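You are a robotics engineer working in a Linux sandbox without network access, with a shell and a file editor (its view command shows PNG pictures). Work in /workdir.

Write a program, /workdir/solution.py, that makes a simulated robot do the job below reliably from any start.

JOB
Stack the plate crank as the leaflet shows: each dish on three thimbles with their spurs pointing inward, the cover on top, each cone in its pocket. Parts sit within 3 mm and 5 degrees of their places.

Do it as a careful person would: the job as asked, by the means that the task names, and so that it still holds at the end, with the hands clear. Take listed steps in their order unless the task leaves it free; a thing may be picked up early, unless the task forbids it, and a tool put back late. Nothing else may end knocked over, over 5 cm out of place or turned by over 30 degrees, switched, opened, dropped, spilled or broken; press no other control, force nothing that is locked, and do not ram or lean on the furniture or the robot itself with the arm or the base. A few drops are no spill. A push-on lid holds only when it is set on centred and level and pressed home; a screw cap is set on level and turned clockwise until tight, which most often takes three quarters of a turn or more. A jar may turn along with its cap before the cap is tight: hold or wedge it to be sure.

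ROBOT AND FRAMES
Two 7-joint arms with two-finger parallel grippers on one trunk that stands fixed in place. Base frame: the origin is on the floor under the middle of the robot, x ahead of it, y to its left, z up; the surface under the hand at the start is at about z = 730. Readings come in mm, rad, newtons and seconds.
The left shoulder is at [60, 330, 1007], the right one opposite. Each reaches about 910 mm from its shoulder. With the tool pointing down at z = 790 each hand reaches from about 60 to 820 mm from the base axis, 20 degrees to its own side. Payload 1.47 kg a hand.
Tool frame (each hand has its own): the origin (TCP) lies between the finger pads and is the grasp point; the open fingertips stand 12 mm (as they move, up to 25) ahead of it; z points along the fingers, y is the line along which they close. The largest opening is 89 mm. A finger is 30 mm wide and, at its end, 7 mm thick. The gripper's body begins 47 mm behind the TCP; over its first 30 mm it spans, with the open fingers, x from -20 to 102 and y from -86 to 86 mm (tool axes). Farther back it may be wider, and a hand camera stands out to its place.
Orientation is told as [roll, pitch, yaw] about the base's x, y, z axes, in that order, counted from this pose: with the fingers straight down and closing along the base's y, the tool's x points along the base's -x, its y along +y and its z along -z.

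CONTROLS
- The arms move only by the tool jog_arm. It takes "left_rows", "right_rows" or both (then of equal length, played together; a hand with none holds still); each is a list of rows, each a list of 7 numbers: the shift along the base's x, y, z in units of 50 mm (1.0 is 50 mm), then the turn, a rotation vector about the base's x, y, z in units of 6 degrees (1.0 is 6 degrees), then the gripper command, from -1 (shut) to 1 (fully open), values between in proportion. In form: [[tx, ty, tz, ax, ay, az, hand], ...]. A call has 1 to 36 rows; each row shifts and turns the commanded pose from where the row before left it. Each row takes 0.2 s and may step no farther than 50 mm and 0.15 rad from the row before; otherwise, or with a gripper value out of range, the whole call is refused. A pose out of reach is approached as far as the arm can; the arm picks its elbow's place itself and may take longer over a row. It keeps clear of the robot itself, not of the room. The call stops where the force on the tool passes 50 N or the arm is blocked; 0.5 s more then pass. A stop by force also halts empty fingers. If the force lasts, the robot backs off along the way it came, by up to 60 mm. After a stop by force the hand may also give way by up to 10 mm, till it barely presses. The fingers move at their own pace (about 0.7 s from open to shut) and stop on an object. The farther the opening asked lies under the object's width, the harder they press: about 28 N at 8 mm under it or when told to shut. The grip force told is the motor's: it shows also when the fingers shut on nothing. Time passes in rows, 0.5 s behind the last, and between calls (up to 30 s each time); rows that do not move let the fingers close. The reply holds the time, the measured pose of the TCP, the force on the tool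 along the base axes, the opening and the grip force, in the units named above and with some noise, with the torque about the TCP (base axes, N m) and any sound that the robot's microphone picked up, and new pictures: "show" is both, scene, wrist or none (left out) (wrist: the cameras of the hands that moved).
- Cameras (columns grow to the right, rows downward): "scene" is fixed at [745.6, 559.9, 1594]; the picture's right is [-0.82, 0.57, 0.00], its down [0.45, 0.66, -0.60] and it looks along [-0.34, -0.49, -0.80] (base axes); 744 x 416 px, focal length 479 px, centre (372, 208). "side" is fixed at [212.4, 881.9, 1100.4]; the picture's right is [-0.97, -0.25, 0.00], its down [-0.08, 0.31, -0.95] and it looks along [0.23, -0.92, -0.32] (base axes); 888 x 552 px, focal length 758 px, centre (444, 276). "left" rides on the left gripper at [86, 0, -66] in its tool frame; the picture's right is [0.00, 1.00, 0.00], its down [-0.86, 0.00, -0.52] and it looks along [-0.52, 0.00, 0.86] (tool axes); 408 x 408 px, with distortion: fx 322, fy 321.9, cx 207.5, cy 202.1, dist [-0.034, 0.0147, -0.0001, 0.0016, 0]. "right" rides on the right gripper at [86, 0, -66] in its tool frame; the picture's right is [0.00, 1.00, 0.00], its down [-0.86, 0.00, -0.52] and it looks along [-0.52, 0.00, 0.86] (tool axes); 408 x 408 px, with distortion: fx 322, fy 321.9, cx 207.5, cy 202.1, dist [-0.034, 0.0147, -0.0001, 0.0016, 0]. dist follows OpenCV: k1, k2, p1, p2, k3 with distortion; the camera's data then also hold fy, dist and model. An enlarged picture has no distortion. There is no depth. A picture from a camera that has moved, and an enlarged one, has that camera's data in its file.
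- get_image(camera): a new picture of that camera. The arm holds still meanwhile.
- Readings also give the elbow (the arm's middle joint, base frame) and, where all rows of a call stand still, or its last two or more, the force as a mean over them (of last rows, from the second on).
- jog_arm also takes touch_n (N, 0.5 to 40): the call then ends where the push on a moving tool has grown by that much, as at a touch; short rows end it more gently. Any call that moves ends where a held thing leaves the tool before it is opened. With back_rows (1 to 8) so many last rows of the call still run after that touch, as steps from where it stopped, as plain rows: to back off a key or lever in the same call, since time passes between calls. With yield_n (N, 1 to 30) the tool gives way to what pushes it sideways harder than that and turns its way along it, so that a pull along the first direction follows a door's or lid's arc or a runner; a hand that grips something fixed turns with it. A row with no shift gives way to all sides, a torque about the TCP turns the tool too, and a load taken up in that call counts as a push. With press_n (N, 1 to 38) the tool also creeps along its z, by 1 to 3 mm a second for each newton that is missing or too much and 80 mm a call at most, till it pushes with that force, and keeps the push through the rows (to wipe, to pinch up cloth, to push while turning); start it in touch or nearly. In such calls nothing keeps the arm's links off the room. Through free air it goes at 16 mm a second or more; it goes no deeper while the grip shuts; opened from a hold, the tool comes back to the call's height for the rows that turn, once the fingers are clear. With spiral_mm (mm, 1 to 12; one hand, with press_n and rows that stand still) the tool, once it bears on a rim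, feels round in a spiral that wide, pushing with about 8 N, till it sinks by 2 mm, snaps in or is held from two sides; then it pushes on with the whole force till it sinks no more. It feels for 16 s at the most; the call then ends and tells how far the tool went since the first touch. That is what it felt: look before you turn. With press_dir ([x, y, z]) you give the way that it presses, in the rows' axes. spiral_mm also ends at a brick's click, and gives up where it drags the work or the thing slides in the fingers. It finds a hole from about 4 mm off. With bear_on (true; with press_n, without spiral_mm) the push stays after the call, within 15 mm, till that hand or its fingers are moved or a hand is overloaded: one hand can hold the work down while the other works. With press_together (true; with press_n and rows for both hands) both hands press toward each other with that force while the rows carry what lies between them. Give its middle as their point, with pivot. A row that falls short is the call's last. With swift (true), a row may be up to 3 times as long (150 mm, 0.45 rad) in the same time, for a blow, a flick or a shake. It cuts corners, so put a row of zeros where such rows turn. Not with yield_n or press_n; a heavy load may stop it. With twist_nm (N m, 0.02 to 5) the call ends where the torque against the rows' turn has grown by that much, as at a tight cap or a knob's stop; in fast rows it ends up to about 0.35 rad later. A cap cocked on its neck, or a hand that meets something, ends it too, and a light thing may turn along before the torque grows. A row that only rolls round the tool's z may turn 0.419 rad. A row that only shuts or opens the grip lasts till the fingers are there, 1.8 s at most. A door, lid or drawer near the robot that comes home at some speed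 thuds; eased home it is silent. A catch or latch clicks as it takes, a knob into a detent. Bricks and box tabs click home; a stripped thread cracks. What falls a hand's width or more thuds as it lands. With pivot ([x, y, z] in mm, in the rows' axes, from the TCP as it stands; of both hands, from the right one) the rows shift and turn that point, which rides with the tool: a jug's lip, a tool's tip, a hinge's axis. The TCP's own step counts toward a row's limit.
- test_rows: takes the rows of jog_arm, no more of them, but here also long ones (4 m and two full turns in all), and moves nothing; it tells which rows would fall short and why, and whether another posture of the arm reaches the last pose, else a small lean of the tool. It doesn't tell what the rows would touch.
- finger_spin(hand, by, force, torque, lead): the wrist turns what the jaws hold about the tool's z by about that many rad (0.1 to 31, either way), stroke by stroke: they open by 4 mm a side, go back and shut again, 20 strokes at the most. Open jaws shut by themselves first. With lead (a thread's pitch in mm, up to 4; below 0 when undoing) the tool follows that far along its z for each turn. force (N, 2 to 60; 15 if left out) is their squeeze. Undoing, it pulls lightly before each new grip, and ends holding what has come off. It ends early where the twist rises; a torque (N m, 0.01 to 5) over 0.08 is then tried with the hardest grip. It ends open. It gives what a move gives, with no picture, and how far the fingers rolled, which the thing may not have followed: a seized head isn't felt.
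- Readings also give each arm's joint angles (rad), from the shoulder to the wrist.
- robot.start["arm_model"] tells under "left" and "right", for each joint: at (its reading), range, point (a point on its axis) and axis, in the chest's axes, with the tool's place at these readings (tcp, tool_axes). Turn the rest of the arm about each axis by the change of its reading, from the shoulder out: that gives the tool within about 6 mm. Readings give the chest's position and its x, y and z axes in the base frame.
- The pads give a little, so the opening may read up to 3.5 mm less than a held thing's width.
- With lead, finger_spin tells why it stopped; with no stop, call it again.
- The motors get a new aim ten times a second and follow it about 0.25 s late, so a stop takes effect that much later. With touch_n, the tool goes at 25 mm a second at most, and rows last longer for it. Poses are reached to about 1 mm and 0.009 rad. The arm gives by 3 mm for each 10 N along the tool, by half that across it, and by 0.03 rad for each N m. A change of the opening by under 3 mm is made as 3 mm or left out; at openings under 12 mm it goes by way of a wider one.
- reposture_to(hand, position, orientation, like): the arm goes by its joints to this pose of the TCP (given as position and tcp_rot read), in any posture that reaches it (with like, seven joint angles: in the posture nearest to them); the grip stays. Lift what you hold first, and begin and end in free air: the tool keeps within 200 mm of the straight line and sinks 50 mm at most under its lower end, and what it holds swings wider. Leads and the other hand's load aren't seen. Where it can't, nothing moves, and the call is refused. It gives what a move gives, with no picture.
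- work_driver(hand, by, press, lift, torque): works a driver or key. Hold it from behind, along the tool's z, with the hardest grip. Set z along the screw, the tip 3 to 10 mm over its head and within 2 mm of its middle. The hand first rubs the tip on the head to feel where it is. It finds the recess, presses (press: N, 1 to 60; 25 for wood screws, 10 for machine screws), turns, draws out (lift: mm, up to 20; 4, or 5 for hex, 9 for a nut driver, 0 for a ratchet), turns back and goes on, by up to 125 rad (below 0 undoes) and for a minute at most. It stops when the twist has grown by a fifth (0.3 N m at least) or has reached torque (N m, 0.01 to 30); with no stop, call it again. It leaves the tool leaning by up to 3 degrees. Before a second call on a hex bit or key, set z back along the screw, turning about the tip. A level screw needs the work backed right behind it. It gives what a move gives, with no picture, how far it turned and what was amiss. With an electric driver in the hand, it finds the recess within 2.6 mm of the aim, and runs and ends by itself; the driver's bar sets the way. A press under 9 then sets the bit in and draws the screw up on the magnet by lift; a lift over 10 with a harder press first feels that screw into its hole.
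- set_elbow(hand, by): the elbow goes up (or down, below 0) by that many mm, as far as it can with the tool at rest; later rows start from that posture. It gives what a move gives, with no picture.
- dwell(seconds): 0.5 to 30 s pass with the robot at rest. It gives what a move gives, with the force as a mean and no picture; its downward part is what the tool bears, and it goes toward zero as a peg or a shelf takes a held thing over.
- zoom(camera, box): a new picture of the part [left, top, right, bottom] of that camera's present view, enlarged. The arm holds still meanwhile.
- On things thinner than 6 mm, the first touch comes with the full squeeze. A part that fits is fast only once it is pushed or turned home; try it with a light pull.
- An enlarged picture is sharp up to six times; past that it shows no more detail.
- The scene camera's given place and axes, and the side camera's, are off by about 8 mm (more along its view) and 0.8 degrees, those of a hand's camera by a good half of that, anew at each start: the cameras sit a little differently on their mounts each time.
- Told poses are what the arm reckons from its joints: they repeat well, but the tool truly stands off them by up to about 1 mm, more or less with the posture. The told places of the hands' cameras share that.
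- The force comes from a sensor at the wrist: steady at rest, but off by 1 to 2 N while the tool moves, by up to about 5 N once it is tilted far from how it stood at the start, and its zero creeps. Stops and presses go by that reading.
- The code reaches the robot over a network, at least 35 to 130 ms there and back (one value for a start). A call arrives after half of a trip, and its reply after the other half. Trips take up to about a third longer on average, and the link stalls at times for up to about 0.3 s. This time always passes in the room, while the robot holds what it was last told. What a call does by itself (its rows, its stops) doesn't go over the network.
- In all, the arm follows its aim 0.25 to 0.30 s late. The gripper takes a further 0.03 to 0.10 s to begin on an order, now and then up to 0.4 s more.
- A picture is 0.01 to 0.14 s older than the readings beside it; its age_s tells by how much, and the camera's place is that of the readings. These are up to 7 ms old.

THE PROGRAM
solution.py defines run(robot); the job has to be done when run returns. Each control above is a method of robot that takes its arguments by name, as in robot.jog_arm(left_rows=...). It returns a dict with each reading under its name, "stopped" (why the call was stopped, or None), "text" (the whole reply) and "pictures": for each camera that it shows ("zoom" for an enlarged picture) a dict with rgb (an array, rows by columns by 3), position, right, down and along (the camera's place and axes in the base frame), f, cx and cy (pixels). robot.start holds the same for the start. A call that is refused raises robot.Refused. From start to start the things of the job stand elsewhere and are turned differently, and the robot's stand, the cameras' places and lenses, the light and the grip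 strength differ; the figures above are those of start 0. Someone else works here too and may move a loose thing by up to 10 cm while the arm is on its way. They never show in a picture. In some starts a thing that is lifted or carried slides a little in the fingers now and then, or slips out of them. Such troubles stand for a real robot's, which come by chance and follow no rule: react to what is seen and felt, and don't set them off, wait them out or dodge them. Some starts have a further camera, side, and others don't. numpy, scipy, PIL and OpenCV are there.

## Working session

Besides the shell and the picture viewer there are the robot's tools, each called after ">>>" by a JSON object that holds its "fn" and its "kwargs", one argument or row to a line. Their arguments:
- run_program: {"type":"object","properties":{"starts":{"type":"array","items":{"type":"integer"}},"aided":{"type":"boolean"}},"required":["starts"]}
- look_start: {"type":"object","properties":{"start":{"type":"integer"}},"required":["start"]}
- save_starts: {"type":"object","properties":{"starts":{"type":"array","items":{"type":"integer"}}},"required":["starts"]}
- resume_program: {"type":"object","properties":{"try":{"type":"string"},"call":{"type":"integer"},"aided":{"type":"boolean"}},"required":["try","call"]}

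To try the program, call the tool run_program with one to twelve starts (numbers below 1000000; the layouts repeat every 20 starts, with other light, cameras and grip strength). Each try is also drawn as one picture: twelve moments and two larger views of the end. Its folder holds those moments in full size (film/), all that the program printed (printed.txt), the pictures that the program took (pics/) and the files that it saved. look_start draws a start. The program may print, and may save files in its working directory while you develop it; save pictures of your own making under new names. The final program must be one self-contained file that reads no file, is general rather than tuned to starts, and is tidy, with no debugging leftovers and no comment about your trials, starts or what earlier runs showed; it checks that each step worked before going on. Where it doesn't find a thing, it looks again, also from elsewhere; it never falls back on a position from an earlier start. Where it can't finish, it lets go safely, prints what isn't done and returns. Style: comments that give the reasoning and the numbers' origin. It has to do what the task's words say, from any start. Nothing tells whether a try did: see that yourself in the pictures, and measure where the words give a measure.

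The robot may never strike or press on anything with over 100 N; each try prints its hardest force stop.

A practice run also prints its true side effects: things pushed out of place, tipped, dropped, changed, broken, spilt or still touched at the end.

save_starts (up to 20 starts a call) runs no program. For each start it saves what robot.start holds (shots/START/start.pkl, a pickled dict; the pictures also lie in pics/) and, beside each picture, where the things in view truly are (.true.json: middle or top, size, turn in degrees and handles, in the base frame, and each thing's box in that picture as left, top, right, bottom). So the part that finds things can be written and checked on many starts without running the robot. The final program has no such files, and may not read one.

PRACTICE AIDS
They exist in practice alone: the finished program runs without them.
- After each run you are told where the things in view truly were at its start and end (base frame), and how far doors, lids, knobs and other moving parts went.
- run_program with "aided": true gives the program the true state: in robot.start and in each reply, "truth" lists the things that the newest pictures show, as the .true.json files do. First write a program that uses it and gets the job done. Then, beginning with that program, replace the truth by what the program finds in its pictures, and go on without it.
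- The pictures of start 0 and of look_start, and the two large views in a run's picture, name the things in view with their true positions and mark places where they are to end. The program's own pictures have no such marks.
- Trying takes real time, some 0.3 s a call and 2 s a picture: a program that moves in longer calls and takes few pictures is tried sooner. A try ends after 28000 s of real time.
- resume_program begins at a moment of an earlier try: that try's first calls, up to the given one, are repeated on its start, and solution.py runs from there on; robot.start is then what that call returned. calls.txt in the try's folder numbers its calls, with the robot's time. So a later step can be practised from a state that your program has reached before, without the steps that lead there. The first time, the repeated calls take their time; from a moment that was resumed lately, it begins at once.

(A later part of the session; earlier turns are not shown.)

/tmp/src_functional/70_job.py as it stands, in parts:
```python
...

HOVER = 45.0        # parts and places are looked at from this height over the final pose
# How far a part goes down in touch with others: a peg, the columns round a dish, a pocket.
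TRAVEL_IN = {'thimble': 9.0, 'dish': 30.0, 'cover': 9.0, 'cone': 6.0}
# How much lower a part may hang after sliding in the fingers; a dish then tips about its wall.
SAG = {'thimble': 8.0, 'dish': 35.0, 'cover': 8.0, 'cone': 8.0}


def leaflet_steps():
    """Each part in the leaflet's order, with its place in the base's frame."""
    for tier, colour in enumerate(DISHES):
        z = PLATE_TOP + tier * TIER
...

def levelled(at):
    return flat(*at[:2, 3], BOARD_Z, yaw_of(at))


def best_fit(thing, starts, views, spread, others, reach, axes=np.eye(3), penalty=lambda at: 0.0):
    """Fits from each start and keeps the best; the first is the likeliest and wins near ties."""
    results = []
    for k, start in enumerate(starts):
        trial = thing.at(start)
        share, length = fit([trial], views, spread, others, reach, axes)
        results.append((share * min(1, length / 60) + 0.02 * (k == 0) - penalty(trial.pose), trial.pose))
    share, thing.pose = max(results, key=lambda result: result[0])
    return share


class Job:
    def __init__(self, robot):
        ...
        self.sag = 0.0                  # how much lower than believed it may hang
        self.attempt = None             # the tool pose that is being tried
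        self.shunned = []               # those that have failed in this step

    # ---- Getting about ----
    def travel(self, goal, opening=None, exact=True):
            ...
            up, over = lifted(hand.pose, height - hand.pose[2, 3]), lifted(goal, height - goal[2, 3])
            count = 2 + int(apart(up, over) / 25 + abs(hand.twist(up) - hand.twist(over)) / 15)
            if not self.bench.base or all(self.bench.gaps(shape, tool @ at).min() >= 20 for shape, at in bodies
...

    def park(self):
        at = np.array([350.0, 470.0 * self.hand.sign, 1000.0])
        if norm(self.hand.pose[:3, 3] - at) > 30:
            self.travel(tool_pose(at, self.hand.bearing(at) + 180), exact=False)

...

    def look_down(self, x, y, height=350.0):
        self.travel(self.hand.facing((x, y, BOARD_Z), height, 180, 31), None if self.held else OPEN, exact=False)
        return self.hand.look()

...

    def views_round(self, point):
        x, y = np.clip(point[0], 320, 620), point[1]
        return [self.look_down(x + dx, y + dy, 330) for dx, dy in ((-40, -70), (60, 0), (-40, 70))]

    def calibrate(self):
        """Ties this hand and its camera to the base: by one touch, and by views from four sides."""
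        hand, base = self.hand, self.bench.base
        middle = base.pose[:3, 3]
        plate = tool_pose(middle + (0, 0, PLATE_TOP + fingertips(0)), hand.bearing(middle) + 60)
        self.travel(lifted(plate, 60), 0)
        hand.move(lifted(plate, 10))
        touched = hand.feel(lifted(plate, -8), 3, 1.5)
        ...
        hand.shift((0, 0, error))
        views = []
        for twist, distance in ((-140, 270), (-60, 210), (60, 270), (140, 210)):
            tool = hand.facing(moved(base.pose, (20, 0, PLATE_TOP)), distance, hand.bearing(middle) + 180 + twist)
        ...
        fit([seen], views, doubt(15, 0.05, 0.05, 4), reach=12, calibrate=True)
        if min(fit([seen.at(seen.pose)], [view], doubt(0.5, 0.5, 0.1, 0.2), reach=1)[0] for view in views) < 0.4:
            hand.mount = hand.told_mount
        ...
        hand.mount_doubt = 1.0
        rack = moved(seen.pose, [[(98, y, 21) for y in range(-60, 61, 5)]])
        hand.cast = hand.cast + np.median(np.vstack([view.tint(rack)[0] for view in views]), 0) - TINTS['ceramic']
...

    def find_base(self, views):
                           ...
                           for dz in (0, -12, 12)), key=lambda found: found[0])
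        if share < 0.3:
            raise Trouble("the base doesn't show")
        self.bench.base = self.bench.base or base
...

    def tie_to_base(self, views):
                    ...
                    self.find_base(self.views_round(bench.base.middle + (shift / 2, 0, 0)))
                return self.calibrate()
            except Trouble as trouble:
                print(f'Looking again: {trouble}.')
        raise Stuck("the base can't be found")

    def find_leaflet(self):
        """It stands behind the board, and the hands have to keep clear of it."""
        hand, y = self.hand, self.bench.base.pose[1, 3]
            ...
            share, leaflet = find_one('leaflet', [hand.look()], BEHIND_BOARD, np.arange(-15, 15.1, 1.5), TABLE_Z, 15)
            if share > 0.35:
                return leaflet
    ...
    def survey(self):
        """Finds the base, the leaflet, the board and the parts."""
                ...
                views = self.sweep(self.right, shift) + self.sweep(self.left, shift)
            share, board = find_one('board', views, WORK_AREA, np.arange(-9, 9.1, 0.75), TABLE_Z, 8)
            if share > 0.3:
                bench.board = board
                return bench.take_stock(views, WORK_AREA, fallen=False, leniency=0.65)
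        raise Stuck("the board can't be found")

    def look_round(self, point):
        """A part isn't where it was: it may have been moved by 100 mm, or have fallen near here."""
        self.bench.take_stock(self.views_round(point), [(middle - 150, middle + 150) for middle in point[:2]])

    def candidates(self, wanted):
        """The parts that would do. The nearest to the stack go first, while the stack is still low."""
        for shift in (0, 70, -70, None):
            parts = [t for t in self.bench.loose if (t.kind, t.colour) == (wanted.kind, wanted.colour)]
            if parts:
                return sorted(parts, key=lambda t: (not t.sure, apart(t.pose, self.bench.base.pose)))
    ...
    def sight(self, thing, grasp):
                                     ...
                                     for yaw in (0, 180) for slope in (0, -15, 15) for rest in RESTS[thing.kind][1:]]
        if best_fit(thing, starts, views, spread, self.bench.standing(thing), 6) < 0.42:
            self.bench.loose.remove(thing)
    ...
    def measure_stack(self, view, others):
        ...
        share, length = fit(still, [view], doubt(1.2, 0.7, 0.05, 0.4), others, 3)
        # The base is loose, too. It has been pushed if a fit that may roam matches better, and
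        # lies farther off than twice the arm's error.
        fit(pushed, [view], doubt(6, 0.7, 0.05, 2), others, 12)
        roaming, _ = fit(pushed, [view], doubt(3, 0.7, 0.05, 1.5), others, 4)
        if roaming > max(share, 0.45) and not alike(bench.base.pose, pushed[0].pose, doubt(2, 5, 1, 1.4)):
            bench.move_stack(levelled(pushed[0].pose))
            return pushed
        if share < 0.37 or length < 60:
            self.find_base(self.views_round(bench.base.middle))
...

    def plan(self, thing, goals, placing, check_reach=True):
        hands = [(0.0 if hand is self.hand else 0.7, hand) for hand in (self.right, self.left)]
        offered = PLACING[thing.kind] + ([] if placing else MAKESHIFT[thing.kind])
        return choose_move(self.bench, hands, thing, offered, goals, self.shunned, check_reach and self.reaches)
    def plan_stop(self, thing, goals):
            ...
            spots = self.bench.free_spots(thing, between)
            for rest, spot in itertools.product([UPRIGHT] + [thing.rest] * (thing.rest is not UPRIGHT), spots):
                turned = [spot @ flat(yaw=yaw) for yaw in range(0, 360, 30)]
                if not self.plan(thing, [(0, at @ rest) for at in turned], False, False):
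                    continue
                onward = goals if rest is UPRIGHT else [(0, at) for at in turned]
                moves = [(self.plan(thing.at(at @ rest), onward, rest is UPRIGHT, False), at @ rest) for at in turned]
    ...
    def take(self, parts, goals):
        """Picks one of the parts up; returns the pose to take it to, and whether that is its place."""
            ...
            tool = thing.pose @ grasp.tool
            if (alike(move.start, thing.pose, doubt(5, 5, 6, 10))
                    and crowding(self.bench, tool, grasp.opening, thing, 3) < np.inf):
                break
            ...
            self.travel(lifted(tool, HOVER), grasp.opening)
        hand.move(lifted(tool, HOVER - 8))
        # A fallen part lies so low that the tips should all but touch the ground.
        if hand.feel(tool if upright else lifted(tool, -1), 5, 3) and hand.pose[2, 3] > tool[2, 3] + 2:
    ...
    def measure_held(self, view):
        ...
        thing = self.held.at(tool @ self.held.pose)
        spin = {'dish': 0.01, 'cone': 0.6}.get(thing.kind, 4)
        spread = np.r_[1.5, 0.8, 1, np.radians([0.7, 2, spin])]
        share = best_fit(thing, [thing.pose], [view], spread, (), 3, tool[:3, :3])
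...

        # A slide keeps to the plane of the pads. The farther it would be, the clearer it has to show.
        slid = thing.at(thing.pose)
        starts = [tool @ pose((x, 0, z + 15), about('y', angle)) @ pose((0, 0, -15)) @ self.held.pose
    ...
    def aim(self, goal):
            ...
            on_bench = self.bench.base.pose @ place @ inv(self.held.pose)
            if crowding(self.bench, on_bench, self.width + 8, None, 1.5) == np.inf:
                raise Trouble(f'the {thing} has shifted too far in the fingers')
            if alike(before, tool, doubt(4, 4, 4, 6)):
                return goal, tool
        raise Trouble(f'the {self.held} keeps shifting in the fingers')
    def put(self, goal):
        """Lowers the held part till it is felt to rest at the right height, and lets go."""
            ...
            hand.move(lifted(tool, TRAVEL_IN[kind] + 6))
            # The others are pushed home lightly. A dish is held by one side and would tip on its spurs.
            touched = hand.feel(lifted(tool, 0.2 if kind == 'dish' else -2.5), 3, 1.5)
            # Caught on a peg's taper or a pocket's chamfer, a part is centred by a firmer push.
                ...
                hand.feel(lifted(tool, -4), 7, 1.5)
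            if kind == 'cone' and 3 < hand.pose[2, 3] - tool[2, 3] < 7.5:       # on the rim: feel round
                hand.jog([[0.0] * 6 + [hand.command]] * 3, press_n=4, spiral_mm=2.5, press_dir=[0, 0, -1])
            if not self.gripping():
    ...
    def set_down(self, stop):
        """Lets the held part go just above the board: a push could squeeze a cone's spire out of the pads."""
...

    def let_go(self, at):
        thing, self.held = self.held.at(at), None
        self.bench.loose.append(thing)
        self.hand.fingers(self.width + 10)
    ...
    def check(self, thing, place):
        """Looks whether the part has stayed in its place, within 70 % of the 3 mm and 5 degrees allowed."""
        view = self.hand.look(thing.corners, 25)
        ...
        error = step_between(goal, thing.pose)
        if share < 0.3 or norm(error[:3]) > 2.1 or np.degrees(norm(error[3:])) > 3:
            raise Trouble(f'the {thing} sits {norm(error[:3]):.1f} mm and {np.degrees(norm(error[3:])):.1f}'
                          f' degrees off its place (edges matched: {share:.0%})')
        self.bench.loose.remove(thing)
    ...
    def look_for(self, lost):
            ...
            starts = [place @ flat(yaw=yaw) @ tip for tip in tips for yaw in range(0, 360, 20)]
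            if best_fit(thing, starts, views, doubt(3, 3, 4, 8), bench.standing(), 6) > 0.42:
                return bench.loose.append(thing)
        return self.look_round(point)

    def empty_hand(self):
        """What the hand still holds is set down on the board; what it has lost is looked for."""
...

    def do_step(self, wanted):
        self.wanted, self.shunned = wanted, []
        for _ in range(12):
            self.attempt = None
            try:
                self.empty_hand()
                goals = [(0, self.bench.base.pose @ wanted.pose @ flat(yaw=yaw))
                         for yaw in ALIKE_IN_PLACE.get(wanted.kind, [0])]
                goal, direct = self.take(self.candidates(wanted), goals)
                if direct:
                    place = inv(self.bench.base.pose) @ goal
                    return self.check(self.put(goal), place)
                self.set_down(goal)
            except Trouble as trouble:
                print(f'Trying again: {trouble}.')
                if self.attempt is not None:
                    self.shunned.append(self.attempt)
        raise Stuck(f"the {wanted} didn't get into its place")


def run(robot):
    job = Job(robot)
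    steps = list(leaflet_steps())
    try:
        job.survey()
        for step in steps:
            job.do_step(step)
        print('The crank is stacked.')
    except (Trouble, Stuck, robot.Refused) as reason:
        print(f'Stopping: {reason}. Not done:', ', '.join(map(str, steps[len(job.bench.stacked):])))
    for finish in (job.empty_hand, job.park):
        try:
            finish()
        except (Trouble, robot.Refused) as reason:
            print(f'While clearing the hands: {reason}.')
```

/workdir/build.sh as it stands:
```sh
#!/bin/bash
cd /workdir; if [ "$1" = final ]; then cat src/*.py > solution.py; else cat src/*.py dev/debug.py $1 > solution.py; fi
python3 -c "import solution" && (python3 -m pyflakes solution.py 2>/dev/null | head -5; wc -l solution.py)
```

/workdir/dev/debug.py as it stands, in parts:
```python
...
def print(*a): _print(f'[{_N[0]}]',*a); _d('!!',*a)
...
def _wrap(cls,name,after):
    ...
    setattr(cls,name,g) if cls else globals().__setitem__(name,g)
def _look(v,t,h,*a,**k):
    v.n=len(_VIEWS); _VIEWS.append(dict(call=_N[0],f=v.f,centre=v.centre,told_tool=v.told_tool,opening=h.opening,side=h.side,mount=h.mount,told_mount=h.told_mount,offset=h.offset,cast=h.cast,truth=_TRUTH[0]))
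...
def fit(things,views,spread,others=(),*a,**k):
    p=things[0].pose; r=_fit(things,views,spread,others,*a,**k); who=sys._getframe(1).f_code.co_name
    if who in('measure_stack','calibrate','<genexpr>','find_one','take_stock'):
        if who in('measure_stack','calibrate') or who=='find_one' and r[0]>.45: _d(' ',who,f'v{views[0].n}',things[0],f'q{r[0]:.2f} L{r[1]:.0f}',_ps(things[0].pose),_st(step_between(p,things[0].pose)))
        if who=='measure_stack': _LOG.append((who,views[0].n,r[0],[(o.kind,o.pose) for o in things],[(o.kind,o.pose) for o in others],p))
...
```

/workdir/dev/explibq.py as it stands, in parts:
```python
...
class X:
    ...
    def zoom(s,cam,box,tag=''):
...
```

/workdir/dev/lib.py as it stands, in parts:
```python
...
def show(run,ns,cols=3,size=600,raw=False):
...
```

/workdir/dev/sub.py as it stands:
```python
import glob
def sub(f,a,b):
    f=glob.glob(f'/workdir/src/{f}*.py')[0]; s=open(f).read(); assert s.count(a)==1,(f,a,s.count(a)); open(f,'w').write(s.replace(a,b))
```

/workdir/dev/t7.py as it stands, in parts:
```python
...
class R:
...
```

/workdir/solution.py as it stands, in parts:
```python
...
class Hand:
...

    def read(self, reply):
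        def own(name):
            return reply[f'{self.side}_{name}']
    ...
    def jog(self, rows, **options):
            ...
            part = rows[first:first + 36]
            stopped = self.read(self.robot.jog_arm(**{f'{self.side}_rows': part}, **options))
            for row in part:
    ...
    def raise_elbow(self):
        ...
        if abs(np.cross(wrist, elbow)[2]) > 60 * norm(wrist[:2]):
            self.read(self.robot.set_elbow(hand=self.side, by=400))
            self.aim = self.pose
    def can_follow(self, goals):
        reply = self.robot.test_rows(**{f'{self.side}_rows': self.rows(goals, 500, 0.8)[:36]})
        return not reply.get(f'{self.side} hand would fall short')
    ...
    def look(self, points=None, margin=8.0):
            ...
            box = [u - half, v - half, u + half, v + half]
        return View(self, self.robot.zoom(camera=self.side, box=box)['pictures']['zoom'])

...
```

```bash
cd /workdir && python3 - <<'E'
exec(open('dev/sub.py').read())
sub('70','''HOVER = 45.0        # parts and places are looked at from this height over the final pose
''','''# Parts and places are looked at from this height over the final pose: there the tips are clear of
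# the tallest part, and the camera is still near enough to measure to half a millimetre.
HOVER = 45.0
''')
sub('70','''SAG = {'thimble': 8.0, 'dish': 35.0, 'cover': 8.0, 'cone': 8.0}
''','''SAG = {'thimble': 8.0, 'dish': 35.0, 'cover': 8.0, 'cone': 8.0}
# Shares of matched edges. An edge between faces that are lit alike doesn't show, so a right fit
# matches only a half to four fifths of them; a wrong one matches a third at best.
CLEAR = 0.4         # tells by itself that a part is there
FAIR = 0.3          # will do for a large thing, or where the grip or a touch tells so too
''')
sub('70','''def levelled(at):
''','''def levelled(at):
    """The base lies flat on the board, whatever a fit makes of its height and tilt."""
''')
sub('70','''    """Fits from each start and keeps the best; the first is the likeliest and wins near ties."""
    results = []
    for k, start in enumerate(starts):
        trial = thing.at(start)
        share, length = fit([trial], views, spread, others, reach, axes)
        results.append((share * min(1, length / 60) + 0.02 * (k == 0) - penalty(trial.pose), trial.pose))
''','''    """Fits from each guess and keeps the best; the first is the likeliest and wins near ties.

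    Returns the share of matched edges, scaled down where less than half a small part (60 mm) shows.
    """
    results = []
    for k, guess in enumerate(guesses):
        fitted = thing.at(guess)
        share, length = fit([fitted], views, spread, others, reach, axes)
        results.append((share * min(1, length / 60) + 0.02 * (k == 0) - penalty(fitted.pose), fitted.pose))
''')
sub('70','def best_fit(thing, starts,','def best_fit(thing, guesses,')
s=open('src/70_job.py').read(); s=s.replace('starts','guesses'); open('src/70_job.py','w').write(s)
sub('70','''            count = 2 + int(apart''','''            # The way is checked every 25 mm or 15 degrees, less than a finger's width.
            count = 2 + int(apart''')
sub('70','''    def park(self):
''','''    def park(self):
        """Beside the board's end and well above it, out of the other arm's way."""
''')
sub('70','''    def look_down(self, x, y, height=350.0):
''','''    def look_down(self, x, y, height=350.0):
        """The camera is mounted at 31 degrees to the fingers; tipped by that, it looks straight down."""
''')
sub('70','''    def views_round(self, point):
''','''    def views_round(self, point):
        """Three views about 120 mm apart, which together tell heights; kept within easy reach."""
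''')
sub('70','''        """Ties this hand and its camera to the base: by one touch, and by views from four sides."""
        hand, base = self.hand, self.bench.base
        middle = base.pose[:3, 3]
''','''        """Ties this hand and its camera to the base: by one touch, and by views from four sides."""
        hand, base = self.hand, self.bench.base
        middle = base.pose[:3, 3]
        # The shut tips touch the plate between its pegs. A miss of over 4 mm is no error of the
        # arm, but the board or a peg.
''')
sub('70','''        views = []
        for twist, distance in''','''        # An error of the mount turns with the hand while the base doesn't, and the two distances
        # tell its shift from its tilt.
        views = []
        for twist, distance in''')
sub('70',"for view in views) < 0.4:","for view in views) < CLEAR:")
sub('70','''        rack = moved(seen.pose''','''        # The rack's bare ceramic serves as a grey card.
        rack = moved(seen.pose''')
sub('70','''        if share < 0.3:
            raise Trouble("the base doesn't show")''','''        if share < FAIR:
            raise Trouble("the base doesn't show")''')
sub('70','''        """It stands behind the board, and the hands have to keep clear of it."""''',
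'''        """The hands have to keep clear of it. It's seen slantwise from over the board, to take it all in."""''')
sub('70',"if share > 0.35:","if share > CLEAR:")
sub('70','''            share, board = find_one''','''            # The board lies along the table's edge; 0.75 degrees move its ends by 6 mm, within a fit's reach.
            share, board = find_one''')
sub('70',"            if share > 0.3:\n","            if share > FAIR:\n")
sub('70','''                bench.board = board
                return bench.take_stock(views, WORK_AREA, fallen=False, leniency=0.65)
        raise Stuck("the board can't be found")
''','''                break
        else:
            raise Stuck("the board can't be found")
        bench.board = board
        # Fallen parts are slow to search for; that is done when a part is missed.
        bench.take_stock(views, WORK_AREA, fallen=False, leniency=0.65)
''')
sub('70','''                return self.calibrate()
''','''                self.calibrate()
                return
''')
sub('70','''        """The parts that would do. The nearest to the stack go first, while the stack is still low."""''',
'''        """The parts that would do. The nearest to the stack go first, while the stack is still low.

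        If none is known, the whole table is searched again, each time from other places.
        """''')
sub('70',"self.bench.standing(thing), 6) < 0.42:","self.bench.standing(thing), 6) < CLEAR:")
sub('70',"bench.standing(), 6) > 0.42:\n                return bench.loose.append(thing)\n        return self.look_round(point)","bench.standing(), 6) > CLEAR:\n                bench.loose.append(thing)\n                return\n        self.look_round(point)")
sub('70','''        # The base is loose, too. It has been pushed if a fit that may roam matches better, and
        # lies farther off than twice the arm's error.
''','''        # The base is loose, too. It has been pushed if a fit that may roam matches better, and lies
        # farther off than twice the arm's error. Such a fit finds a little more by chance.
''')
sub('70',"max(share, 0.45)","max(share, CLEAR + 0.05)")
sub('70',"if share < 0.37 or length < 60:","if share < FAIR or length < 60:")
sub('70','''    def plan(self, thing, goals, placing, check_reach=True):
''','''    def plan(self, thing, goals, placing, check_reach=True):
        """The best move to one of the goals, or None. Changing hands takes time, so it costs a little."""
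''')
sub('70','''            for rest, spot in itertools.product([UPRIGHT] + [thing.rest] * (thing.rest is not UPRIGHT), spots):
''','''            rests = [UPRIGHT] if thing.rest is UPRIGHT else [UPRIGHT, thing.rest]
            for rest, spot in itertools.product(rests, spots):
''')
sub('70','''                onward = goals if''','''                # Each way of turning it there costs what the move from there on would.
                onward = goals if''')
sub('70','''            if (alike(move.start, thing.pose, doubt(5, 5, 6, 10))
''','''            # The plan holds if the part is about where it was thought to be; else it's made anew.
            if (alike(move.start, thing.pose, doubt(5, 5, 6, 10))
''')
sub('70','''        hand.move(lifted(tool, HOVER - 8))
''','''        hand.move(lifted(tool, HOVER - 8))      # across first, while the tips are clear of the part
''')
sub('70','''        self.attempt = None
        hand.move(lifted(hand.pose, 25))
''','''        self.attempt = None                     # a part that slips out now is no fault of the grasp
        hand.move(lifted(hand.pose, 25))
''')
sub('70','''        spin = {'dish': 0.01, 'cone': 0.6}.get(thing.kind, 4)
''','''        # The pads fix it best across them. A cone's flat side fixes its yaw, and a dish's doesn't show.
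        spin = {'dish': 0.01, 'cone': 0.6}.get(thing.kind, 4)
''')
sub('70','''        # A slide keeps to the plane of the pads. The farther it would be, the clearer it has to show.
''','''        # A slide keeps to the plane of the pads, and turns the part about their middle, 15 mm past
        # the TCP. The farther it would be, the clearer it has to show; but no more than a plain fit
        # that has itself strayed by 2.5 times its spread.
''')
sub('70','''        if share < 0.3:
            raise Trouble(f"the {thing} doesn't show properly''','''        if share < FAIR:
            raise Trouble(f"the {thing} doesn't show properly''')
sub('70','''            if crowding(self.bench, on_bench''','''            if crowding(self.bench, on_bench''')
sub('70','''            if alike(before, tool, doubt(4, 4, 4, 6)):
''','''            # A small correction is made on the way down; after a larger one it's worth a new look.
            if alike(before, tool, doubt(4, 4, 4, 6)):
''')
sub('70','''            # The others are pushed home lightly. A dish is held by one side and would tip on its spurs.
''','''            # A dish is held by one side and would tip on its spurs, so it stops just above them. The
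            # others are pushed home lightly, aiming low by the arm's error and what it gives.
''')
sub('70','''            if kind == 'cone' and 3 < hand.pose[2, 3] - tool[2, 3] < 7.5:       # on the rim: feel round
''','''            # A cone has under a millimetre of play in its pocket. If it's still caught, feel round.
            if kind == 'cone' and 3 < hand.pose[2, 3] - tool[2, 3] < 7.5:
''')
sub('70','''    def let_go(self, at):
''','''    def let_go(self, at):
        """Opens by only 5 mm a side, to spare the neighbours. The part is loose until it's been checked."""
''')
sub('70',"if share < 0.3 or norm(error[:3]) > 2.1 or np.degrees(norm(error[3:])) > 3:\n            raise Trouble(f'the {thing} sits {norm(error[:3]):.1f} mm and {np.degrees(norm(error[3:])):.1f}'\n                          f' degrees off its place (edges matched: {share:.0%})')",
"""shift, turn = norm(error[:3]), np.degrees(norm(error[3:]))
        if share < FAIR:
            raise Trouble(f"the {thing} doesn't show in its place")
        if shift > 2.1 or turn > 3:
            raise Trouble(f'the {thing} sits {shift:.1f} mm and {turn:.1f} degrees off its place')""")
sub('70','''        """Looks whether the part has stayed in its place, within 70 % of the 3 mm and 5 degrees allowed."""''',
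'''        """Looks whether the part has stayed in its place.

        Of the 3 mm and 5 degrees allowed, 0.9 mm and 2 degrees are kept back for the error of measuring.
        """''')
s=open('src/70_job.py').read()
a=s.index('    def do_step(')
s=s[:a]+'''    def do_step(self, wanted):
        """Gets one part into its place. A fallen one takes up to three moves; the other rounds are spare."""
        self.wanted, self.shunned = wanted, []
        for _ in range(12):
            self.attempt = None
            try:
                self.empty_hand()
                goals = [(0, self.bench.base.pose @ wanted.pose @ flat(yaw=yaw))
                         for yaw in ALIKE_IN_PLACE.get(wanted.kind, [0])]
                goal, direct = self.take(self.candidates(wanted), goals)
                if direct:
                    place = inv(self.bench.base.pose) @ goal
                    self.check(self.put(goal), place)
                    return
                self.set_down(goal)
            except Trouble as trouble:
                print(f'Trying again: {trouble}.')
                if self.attempt is not None:
                    self.shunned.append(self.attempt)
        raise Stuck(f"the {wanted} didn't get into its place")

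    def withdraw(self):
        """Sets down what is still held, at a second try if need be, and takes the hand away."""
        for action in (self.empty_hand, self.empty_hand, self.park):
            try:
                action()
            except Trouble as trouble:
                print(f'While clearing the hands: {trouble}.')


def run(robot):
    job = Job(robot)
    steps = list(leaflet_steps())
    try:
        job.survey()
        for step in steps:
            job.do_step(step)
        print('The crank is stacked.')
    except (Trouble, Stuck) as reason:
        print(f'Stopping: {reason}. Not done:', ', '.join(map(str, steps[len(job.bench.stacked):])))
    finally:
        job.withdraw()
'''
open('src/70_job.py','w').write(s)

# a refused call is one more kind of trouble
sub('40','''    def read(self, reply):
''','''    def call(self, control, **arguments):
        try:
            return getattr(self.robot, control)(**arguments)
        except self.robot.Refused as refusal:
            raise Trouble(f'the robot refused {control} ({refusal})') from refusal

    def read(self, reply):
''')
sub('40',"self.robot.jog_arm(**","self.call('jog_arm', **")
sub('40',"self.robot.set_elbow(hand","self.call('set_elbow', hand")
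sub('40',"self.robot.test_rows(**","self.call('test_rows', **")
sub('40',"self.robot.zoom(camera","self.call('zoom', camera")
s=open('dev/debug.py').read()
s=s.replace("def _look(v","_wrap(Hand,'read',lambda r,t,h,rep:setattr(h,'force',np.array(rep[h.side+'_wrist_force'])))\ndef _look(v",1).replace("'take_stock'):\n","'weigh'):\n")
open('dev/debug.py','w').write(s)
E
./build.sh final; awk 'length>120{print FILENAME": "FNR": "length}' src/*.py; grep -n "camera_pose\|fingers(0)\|start" solution.py | head -40; sed -n '/^HOVER/,$p' solution.py | sed -n '1,250p'
```

```text
1724 solution.py
189:            start = points[near] @ self.planes[:, :3].T + self.planes[:, 3] + 0.1
192:            cross = start / (start - end + 1e-9)
193:            enter = np.where(start > 0, np.where(end > 0, 2.0, cross), 0.0)
194:            leave = np.where((start <= 0) & (end > 0), cross, 1.0)
450:def camera_pose(picture):
713:        start = robot.start
714:        self.shoulder = np.add(start['chest position'], start['arm_model'][side]['point'][1])
718:        self.read(start)
720:        self.lens = start['pictures'][side]
721:        self.told_mount = inv(self.pose) @ camera_pose(self.lens)
768:    def path(self, start, goal, shares):
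770:        a, b = (np.r_[tool[:3, 3], self.twist(tool), yaw_and_lean(tool)[1]] for tool in (start, goal))
771:        if start is self.aim:
780:        for start, goal in zip([self.aim] + goals, goals):
782:                path = self.path(start, goal, shares)
785:            shift = norm(goal[:3, 3] - start[:3, 3])
1044:Move = collections.namedtuple('Move', 'cost hand grasp start goal')
1139:    starts = [thing.pose @ flat(yaw=yaw) for yaw in ALIKE.get(thing.kind, [0])]
1144:                        if abs((at @ grasp.tool)[2, 1]) < 0.4] for end in ([(0, at) for at in starts], goals))
1145:        options += [Move(cost + grasp.cost + a + b, hand, grasp, start, goal)
1146:                    for (a, start), (b, goal) in itertools.product(takes, puts) if a + b < np.inf]
1169:            cost += tightness(move, move.start)
1174:        take, put = best.start @ best.grasp.tool, best.goal @ best.grasp.tool
1178:        end = best.goal if reaches(best.hand, way[:2]) else best.start
1500:            hand, grasp, thing.pose = move.hand, move.grasp, move.start
1504:            if (alike(move.start, thing.pose, doubt(5, 5, 6, 10))
1516:        hand.fingers(0)
HOVER = 45.0
# How far a part goes down in touch with others: a peg, the columns round a dish, a pocket.
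TRAVEL_IN = {'thimble': 9.0, 'dish': 30.0, 'cover': 9.0, 'cone': 6.0}
# How much lower a part may hang after sliding in the fingers; a dish then tips about its wall.
SAG = {'thimble': 8.0, 'dish': 35.0, 'cover': 8.0, 'cone': 8.0}
# Shares of matched edges. An edge between faces that are lit alike doesn't show, so a right fit
# matches only a half to four fifths of them; a wrong one matches a third at best.
CLEAR = 0.4         # tells by itself that a part is there
FAIR = 0.3          # will do for a large thing, or where the grip or a touch tells so too


def leaflet_steps():
    """Each part in the leaflet's order, with its place in the base's frame."""
    for tier, colour in enumerate(DISHES):
        z = PLATE_TOP + tier * TIER
        for x, y, _ in COLUMNS:
            yield Thing('thimble', flat(x, y, z, heading((-x, -y))))
        yield Thing('dish', flat(z=z + SPUR_TOP), colour)
    yield Thing('cover', flat(z=PLATE_TOP + len(DISHES) * TIER))
    for (x, y, _), colour in zip(POCKETS, CONES):
        yield Thing('cone', flat(x, y, PLATE_TOP), colour)


def levelled(at):
    """The base lies flat on the board, whatever a fit makes of its height and tilt."""
    return flat(*at[:2, 3], BOARD_Z, yaw_of(at))


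def best_fit(thing, guesses, views, spread, others, reach, axes=np.eye(3), penalty=lambda at: 0.0):
    """Fits from each guess and keeps the best; the first is the likeliest and wins near ties.

    Returns the share of matched edges, scaled down where less than half a small part (60 mm) shows.
    """
    results = []
    for k, guess in enumerate(guesses):
        fitted = thing.at(guess)
        share, length = fit([fitted], views, spread, others, reach, axes)
        results.append((share * min(1, length / 60) + 0.02 * (k == 0) - penalty(fitted.pose), fitted.pose))
    share, thing.pose = max(results, key=lambda result: result[0])
    return share


class Job:
    def __init__(self, robot):
        self.right, self.left = Hand(robot, 'right'), Hand(robot, 'left')
        self.hand = self.left           # the one at work; the other one waits at its own side
        self.bench = Bench()
        self.wanted = None              # the part that this step asks for, posed in the base's frame
        self.held = None                # the part in the hand, with its pose in the tool frame
        self.width = 0.0                # of the held part between the jaws
        self.sag = 0.0                  # how much lower than believed it may hang
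        self.attempt = None             # the tool pose that is being tried
        self.shunned = []               # those that have failed in this step

    # ---- Getting about ----

    def travel(self, goal, opening=None, exact=True):
        """Up, across and down, crossing as low as keeps hand and load 20 mm from everything."""
        hand = self.hand
        bodies = [(hand_shape(round(max(hand.opening, opening or 0))), np.eye(4))]
        if self.held:
            bodies += [(self.held.shape, pose((0, 0, sag)) @ self.held.pose) for sag in (0, self.sag)]
        lowest = max(hand.pose[2, 3], goal[2, 3])
        for height in lowest + np.arange(0, 300, 25) if self.bench.base else [lowest]:
            up, over = lifted(hand.pose, height - hand.pose[2, 3]), lifted(goal, height - goal[2, 3])
            # The way is checked every 25 mm or 15 degrees, less than a finger's width.
            count = 2 + int(apart(up, over) / 25 + abs(hand.twist(up) - hand.twist(over)) / 15)
            if not self.bench.base or all(self.bench.gaps(shape, tool @ at).min() >= 20 for shape, at in bodies
                                          for tool in hand.path(up, over, np.linspace(0, 1, count))):
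                break
        if up[2, 3] > hand.pose[2, 3] + 3:
            hand.move(up, exact=False)
        hand.raise_elbow()
        if over[2, 3] > goal[2, 3] + 3:
            hand.move(over, opening, exact)
            hand.raise_elbow()
        hand.move(goal, opening, exact)

    def park(self):
        """Beside the board's end and well above it, out of the other arm's way."""
        at = np.array([350.0, 470.0 * self.hand.sign, 1000.0])
        if norm(self.hand.pose[:3, 3] - at) > 30:
            self.travel(tool_pose(at, self.hand.bearing(at) + 180), exact=False)

    def use(self, hand):
        if hand is not self.hand:
            self.park()
            self.hand = hand

    def look_down(self, x, y, height=350.0):
        """The camera is mounted at 31 degrees to the fingers; tipped by that, it looks straight down."""
        self.travel(self.hand.facing((x, y, BOARD_Z), height, 180, 31), None if self.held else OPEN, exact=False)
        return self.hand.look()

    # ---- Finding things ----

    def sweep(self, hand, shift=0.0):
        """Views from 350 mm, 440 mm wide: most of this hand's side of the table shows in two or more."""
        self.use(hand)
        ys = (-40, -260, -480) if hand is self.right else (370, 150)
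        return [self.look_down(x + shift / 2, y + shift)
                for k, y in enumerate(ys) for x in (370, 600)[::-1 if k % 2 else 1]]

    def views_round(self, point):
        """Three views about 120 mm apart, which together tell heights; kept within easy reach."""
        x, y = np.clip(point[0], 320, 620), point[1]
        return [self.look_down(x + dx, y + dy, 330) for dx, dy in ((-40, -70), (60, 0), (-40, 70))]

    def calibrate(self):
        """Ties this hand and its camera to the base: by one touch, and by views from four sides."""
        hand, base = self.hand, self.bench.base
        middle = base.pose[:3, 3]
        # The shut tips touch the plate between its pegs. A miss of over 4 mm is no error of the
        # arm, but the board or a peg.
        plate = tool_pose(middle + (0, 0, PLATE_TOP + fingertips(0)), hand.bearing(middle) + 60)
        self.travel(lifted(plate, 60), 0)
        hand.move(lifted(plate, 10))
        touched = hand.feel(lifted(plate, -8), 3, 1.5)
        error = plate[2, 3] - hand.pose[2, 3]
        hand.move(lifted(plate, 60))
        if not touched or abs(error) > 4:
            raise Trouble('the base is not where it was seen')
        hand.shift((0, 0, error))
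        # An error of the mount turns with the hand while the base doesn't, and the two distances
        # tell its shift from its tilt.
        views = []
        for twist, distance in ((-140, 270), (-60, 210), (60, 270), (140, 210)):
            tool = hand.facing(moved(base.pose, (20, 0, PLATE_TOP)), distance, hand.bearing(middle) + 180 + twist)
            self.travel(tool, OPEN, exact=False)
            views.append(hand.look())
        seen = base.at(base.pose)
        fit([seen], views, doubt(15, 0.05, 0.05, 4), reach=12, calibrate=True)
        if min(fit([seen.at(seen.pose)], [view], doubt(0.5, 0.5, 0.1, 0.2), reach=1)[0] for view in views) < CLEAR:
            hand.mount = hand.told_mount
            raise Trouble('the views of the base disagree')
        hand.mount_doubt = 1.0
        # The rack's bare ceramic serves as a grey card.
        rack = moved(seen.pose, [[(98, y, 21) for y in range(-60, 61, 5)]])
        hand.cast = hand.cast + np.median(np.vstack([view.tint(rack)[0] for view in views]), 0) - TINTS['ceramic']
        # Each arm's told positions are up to about 1 mm off; the second one adopts the first one's.
        if hand is self.left and apart(seen.pose, base.pose) < 5:
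            hand.shift(base.pose[:3, 3] - seen.pose[:3, 3])
        else:
            base.pose = levelled(seen.pose)

    def find_base(self, views):
        """Before calibration the camera may be 15 mm off along its view, hence three heights."""
        share, base = max((find_one('base', views, WORK_AREA, range(0, 360, 5), BOARD_Z + dz, 8)
                           for dz in (0, -12, 12)), key=lambda found: found[0])
        if share < FAIR:
            raise Trouble("the base doesn't show")
        self.bench.base = self.bench.base or base
        self.bench.move_stack(levelled(base.pose))

    def tie_to_base(self, views):
        """Finds the base and calibrates on it; the base may be moved meanwhile, so this may take several tries."""
        bench = self.bench
        for shift in (0, 60, -60, 30):
            try:
                if not bench.base:
                    self.find_base(self.sweep(self.hand, shift) if shift else views)
                elif shift:
                    self.find_base(self.views_round(bench.base.middle + (shift / 2, 0, 0)))
                self.calibrate()
                return
            except Trouble as trouble:
                print(f'Looking again: {trouble}.')
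        raise Stuck("the base can't be found")

    def find_leaflet(self):
        """The hands have to keep clear of it. It's seen slantwise from over the board, to take it all in."""
        hand, y = self.hand, self.bench.base.pose[1, 3]
        for shift in (-90, -200, 20):
            self.travel(hand.facing((750, y + shift, 860), 420, hand.bearing((500, y)) - 35, -12), exact=False)
            share, leaflet = find_one('leaflet', [hand.look()], BEHIND_BOARD, np.arange(-15, 15.1, 1.5), TABLE_Z, 15)
            if share > CLEAR:
                return leaflet
        print('No leaflet shows behind the board.')
        return None

    def survey(self):
        """Finds the base, the leaflet, the board and the parts."""
        bench, views = self.bench, self.sweep(self.right)
        self.tie_to_base(views)
        bench.leaflet = self.find_leaflet()
        views += self.sweep(self.left)
        self.tie_to_base(views)
        for shift in (0, 70, -70):
            if shift:
                views = self.sweep(self.right, shift) + self.sweep(self.left, shift)
            # The board lies along the table's edge; 0.75 degrees move its ends by 6 mm, within a fit's reach.
            share, board = find_one('board', views, WORK_AREA, np.arange(-9, 9.1, 0.75), TABLE_Z, 8)
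            if share > FAIR:
                break
        else:
            raise Stuck("the board can't be found")
        bench.board = board
        # Fallen parts are slow to search for; that is done when a part is missed.
        bench.take_stock(views, WORK_AREA, fallen=False, leniency=0.65)

    def look_round(self, point):
        """A part isn't where it was: it may have been moved by 100 mm, or have fallen near here."""
        self.bench.take_stock(self.views_round(point), [(middle - 150, middle + 150) for middle in point[:2]])

    def candidates(self, wanted):
        """The parts that would do. The nearest to the stack go first, while the stack is still low.

        If none is known, the whole table is searched again, each time from other places.
        """
        for shift in (0, 70, -70, None):
            parts = [t for t in self.bench.loose if (t.kind, t.colour) == (wanted.kind, wanted.colour)]
            if parts:
                return sorted(parts, key=lambda t: (not t.sure, apart(t.pose, self.bench.base.pose)))
            if shift is not None:
                views = self.sweep(self.right, shift) + self.sweep(self.left, shift)
                self.bench.take_stock(views, WORK_AREA, leniency=0.65)
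        raise Stuck(f'no {wanted} can be found')

    def look_aslant(self, thing, twist):
        """A view of a part from one side, from as near as the hand has room."""
        hand = self.hand
        for distance in (170, 220, 270, 330):
            tool = hand.facing(thing.middle, distance, hand.bearing(thing.middle) + 180 + twist)
            if crowding(self.bench, tool, 40, None, 15) < np.inf:
                break
        self.travel(tool, 40, exact=False)
        return hand.look(thing.corners, 20)

    def sight(self, thing, grasp):
        """Measures a loose part from close by. How it is turned may have been misjudged from afar."""
        if thing.rest is UPRIGHT:
            self.travel(lifted(thing.pose @ grasp.tool, HOVER), grasp.opening)
            views, spread = [self.hand.look(thing.corners, 14)], self.bench.settle(thing)
            guesses = [thing.pose @ flat(yaw=yaw) for yaw in (range(0, 360, 20) if thing.kind in SMALL else [0])]
        else:
            # A fallen part may be propped on something, and it takes two views to tell its height.
            views, spread = [self.look_aslant(thing, twist) for twist in (-110, 110)], doubt(3, 4, 6, 8)
            guesses = [thing.pose] + [thing.spot @ pose(turn=about('z', yaw) @ about('y', slope)) @ rest
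                                     for yaw in (0, 180) for slope in (0, -15, 15) for rest in RESTS[thing.kind][1:]]
        if best_fit(thing, guesses, views, spread, self.bench.standing(thing), 6) < CLEAR:
            self.bench.loose.remove(thing)
            self.bench.mirages.append(thing.at(guesses[0]))
            self.look_round(thing.middle)
            raise Trouble(f"the {thing} isn't where it was seen")

    def measure_stack(self, view, others):
        """The stack as this view has it, which takes out the arm's error in this posture."""
        bench = self.bench
        still, pushed = ([thing.at(thing.pose) for thing in bench.stack] for _ in range(2))
        share, length = fit(still, [view], doubt(1.2, 0.7, 0.05, 0.4), others, 3)
```

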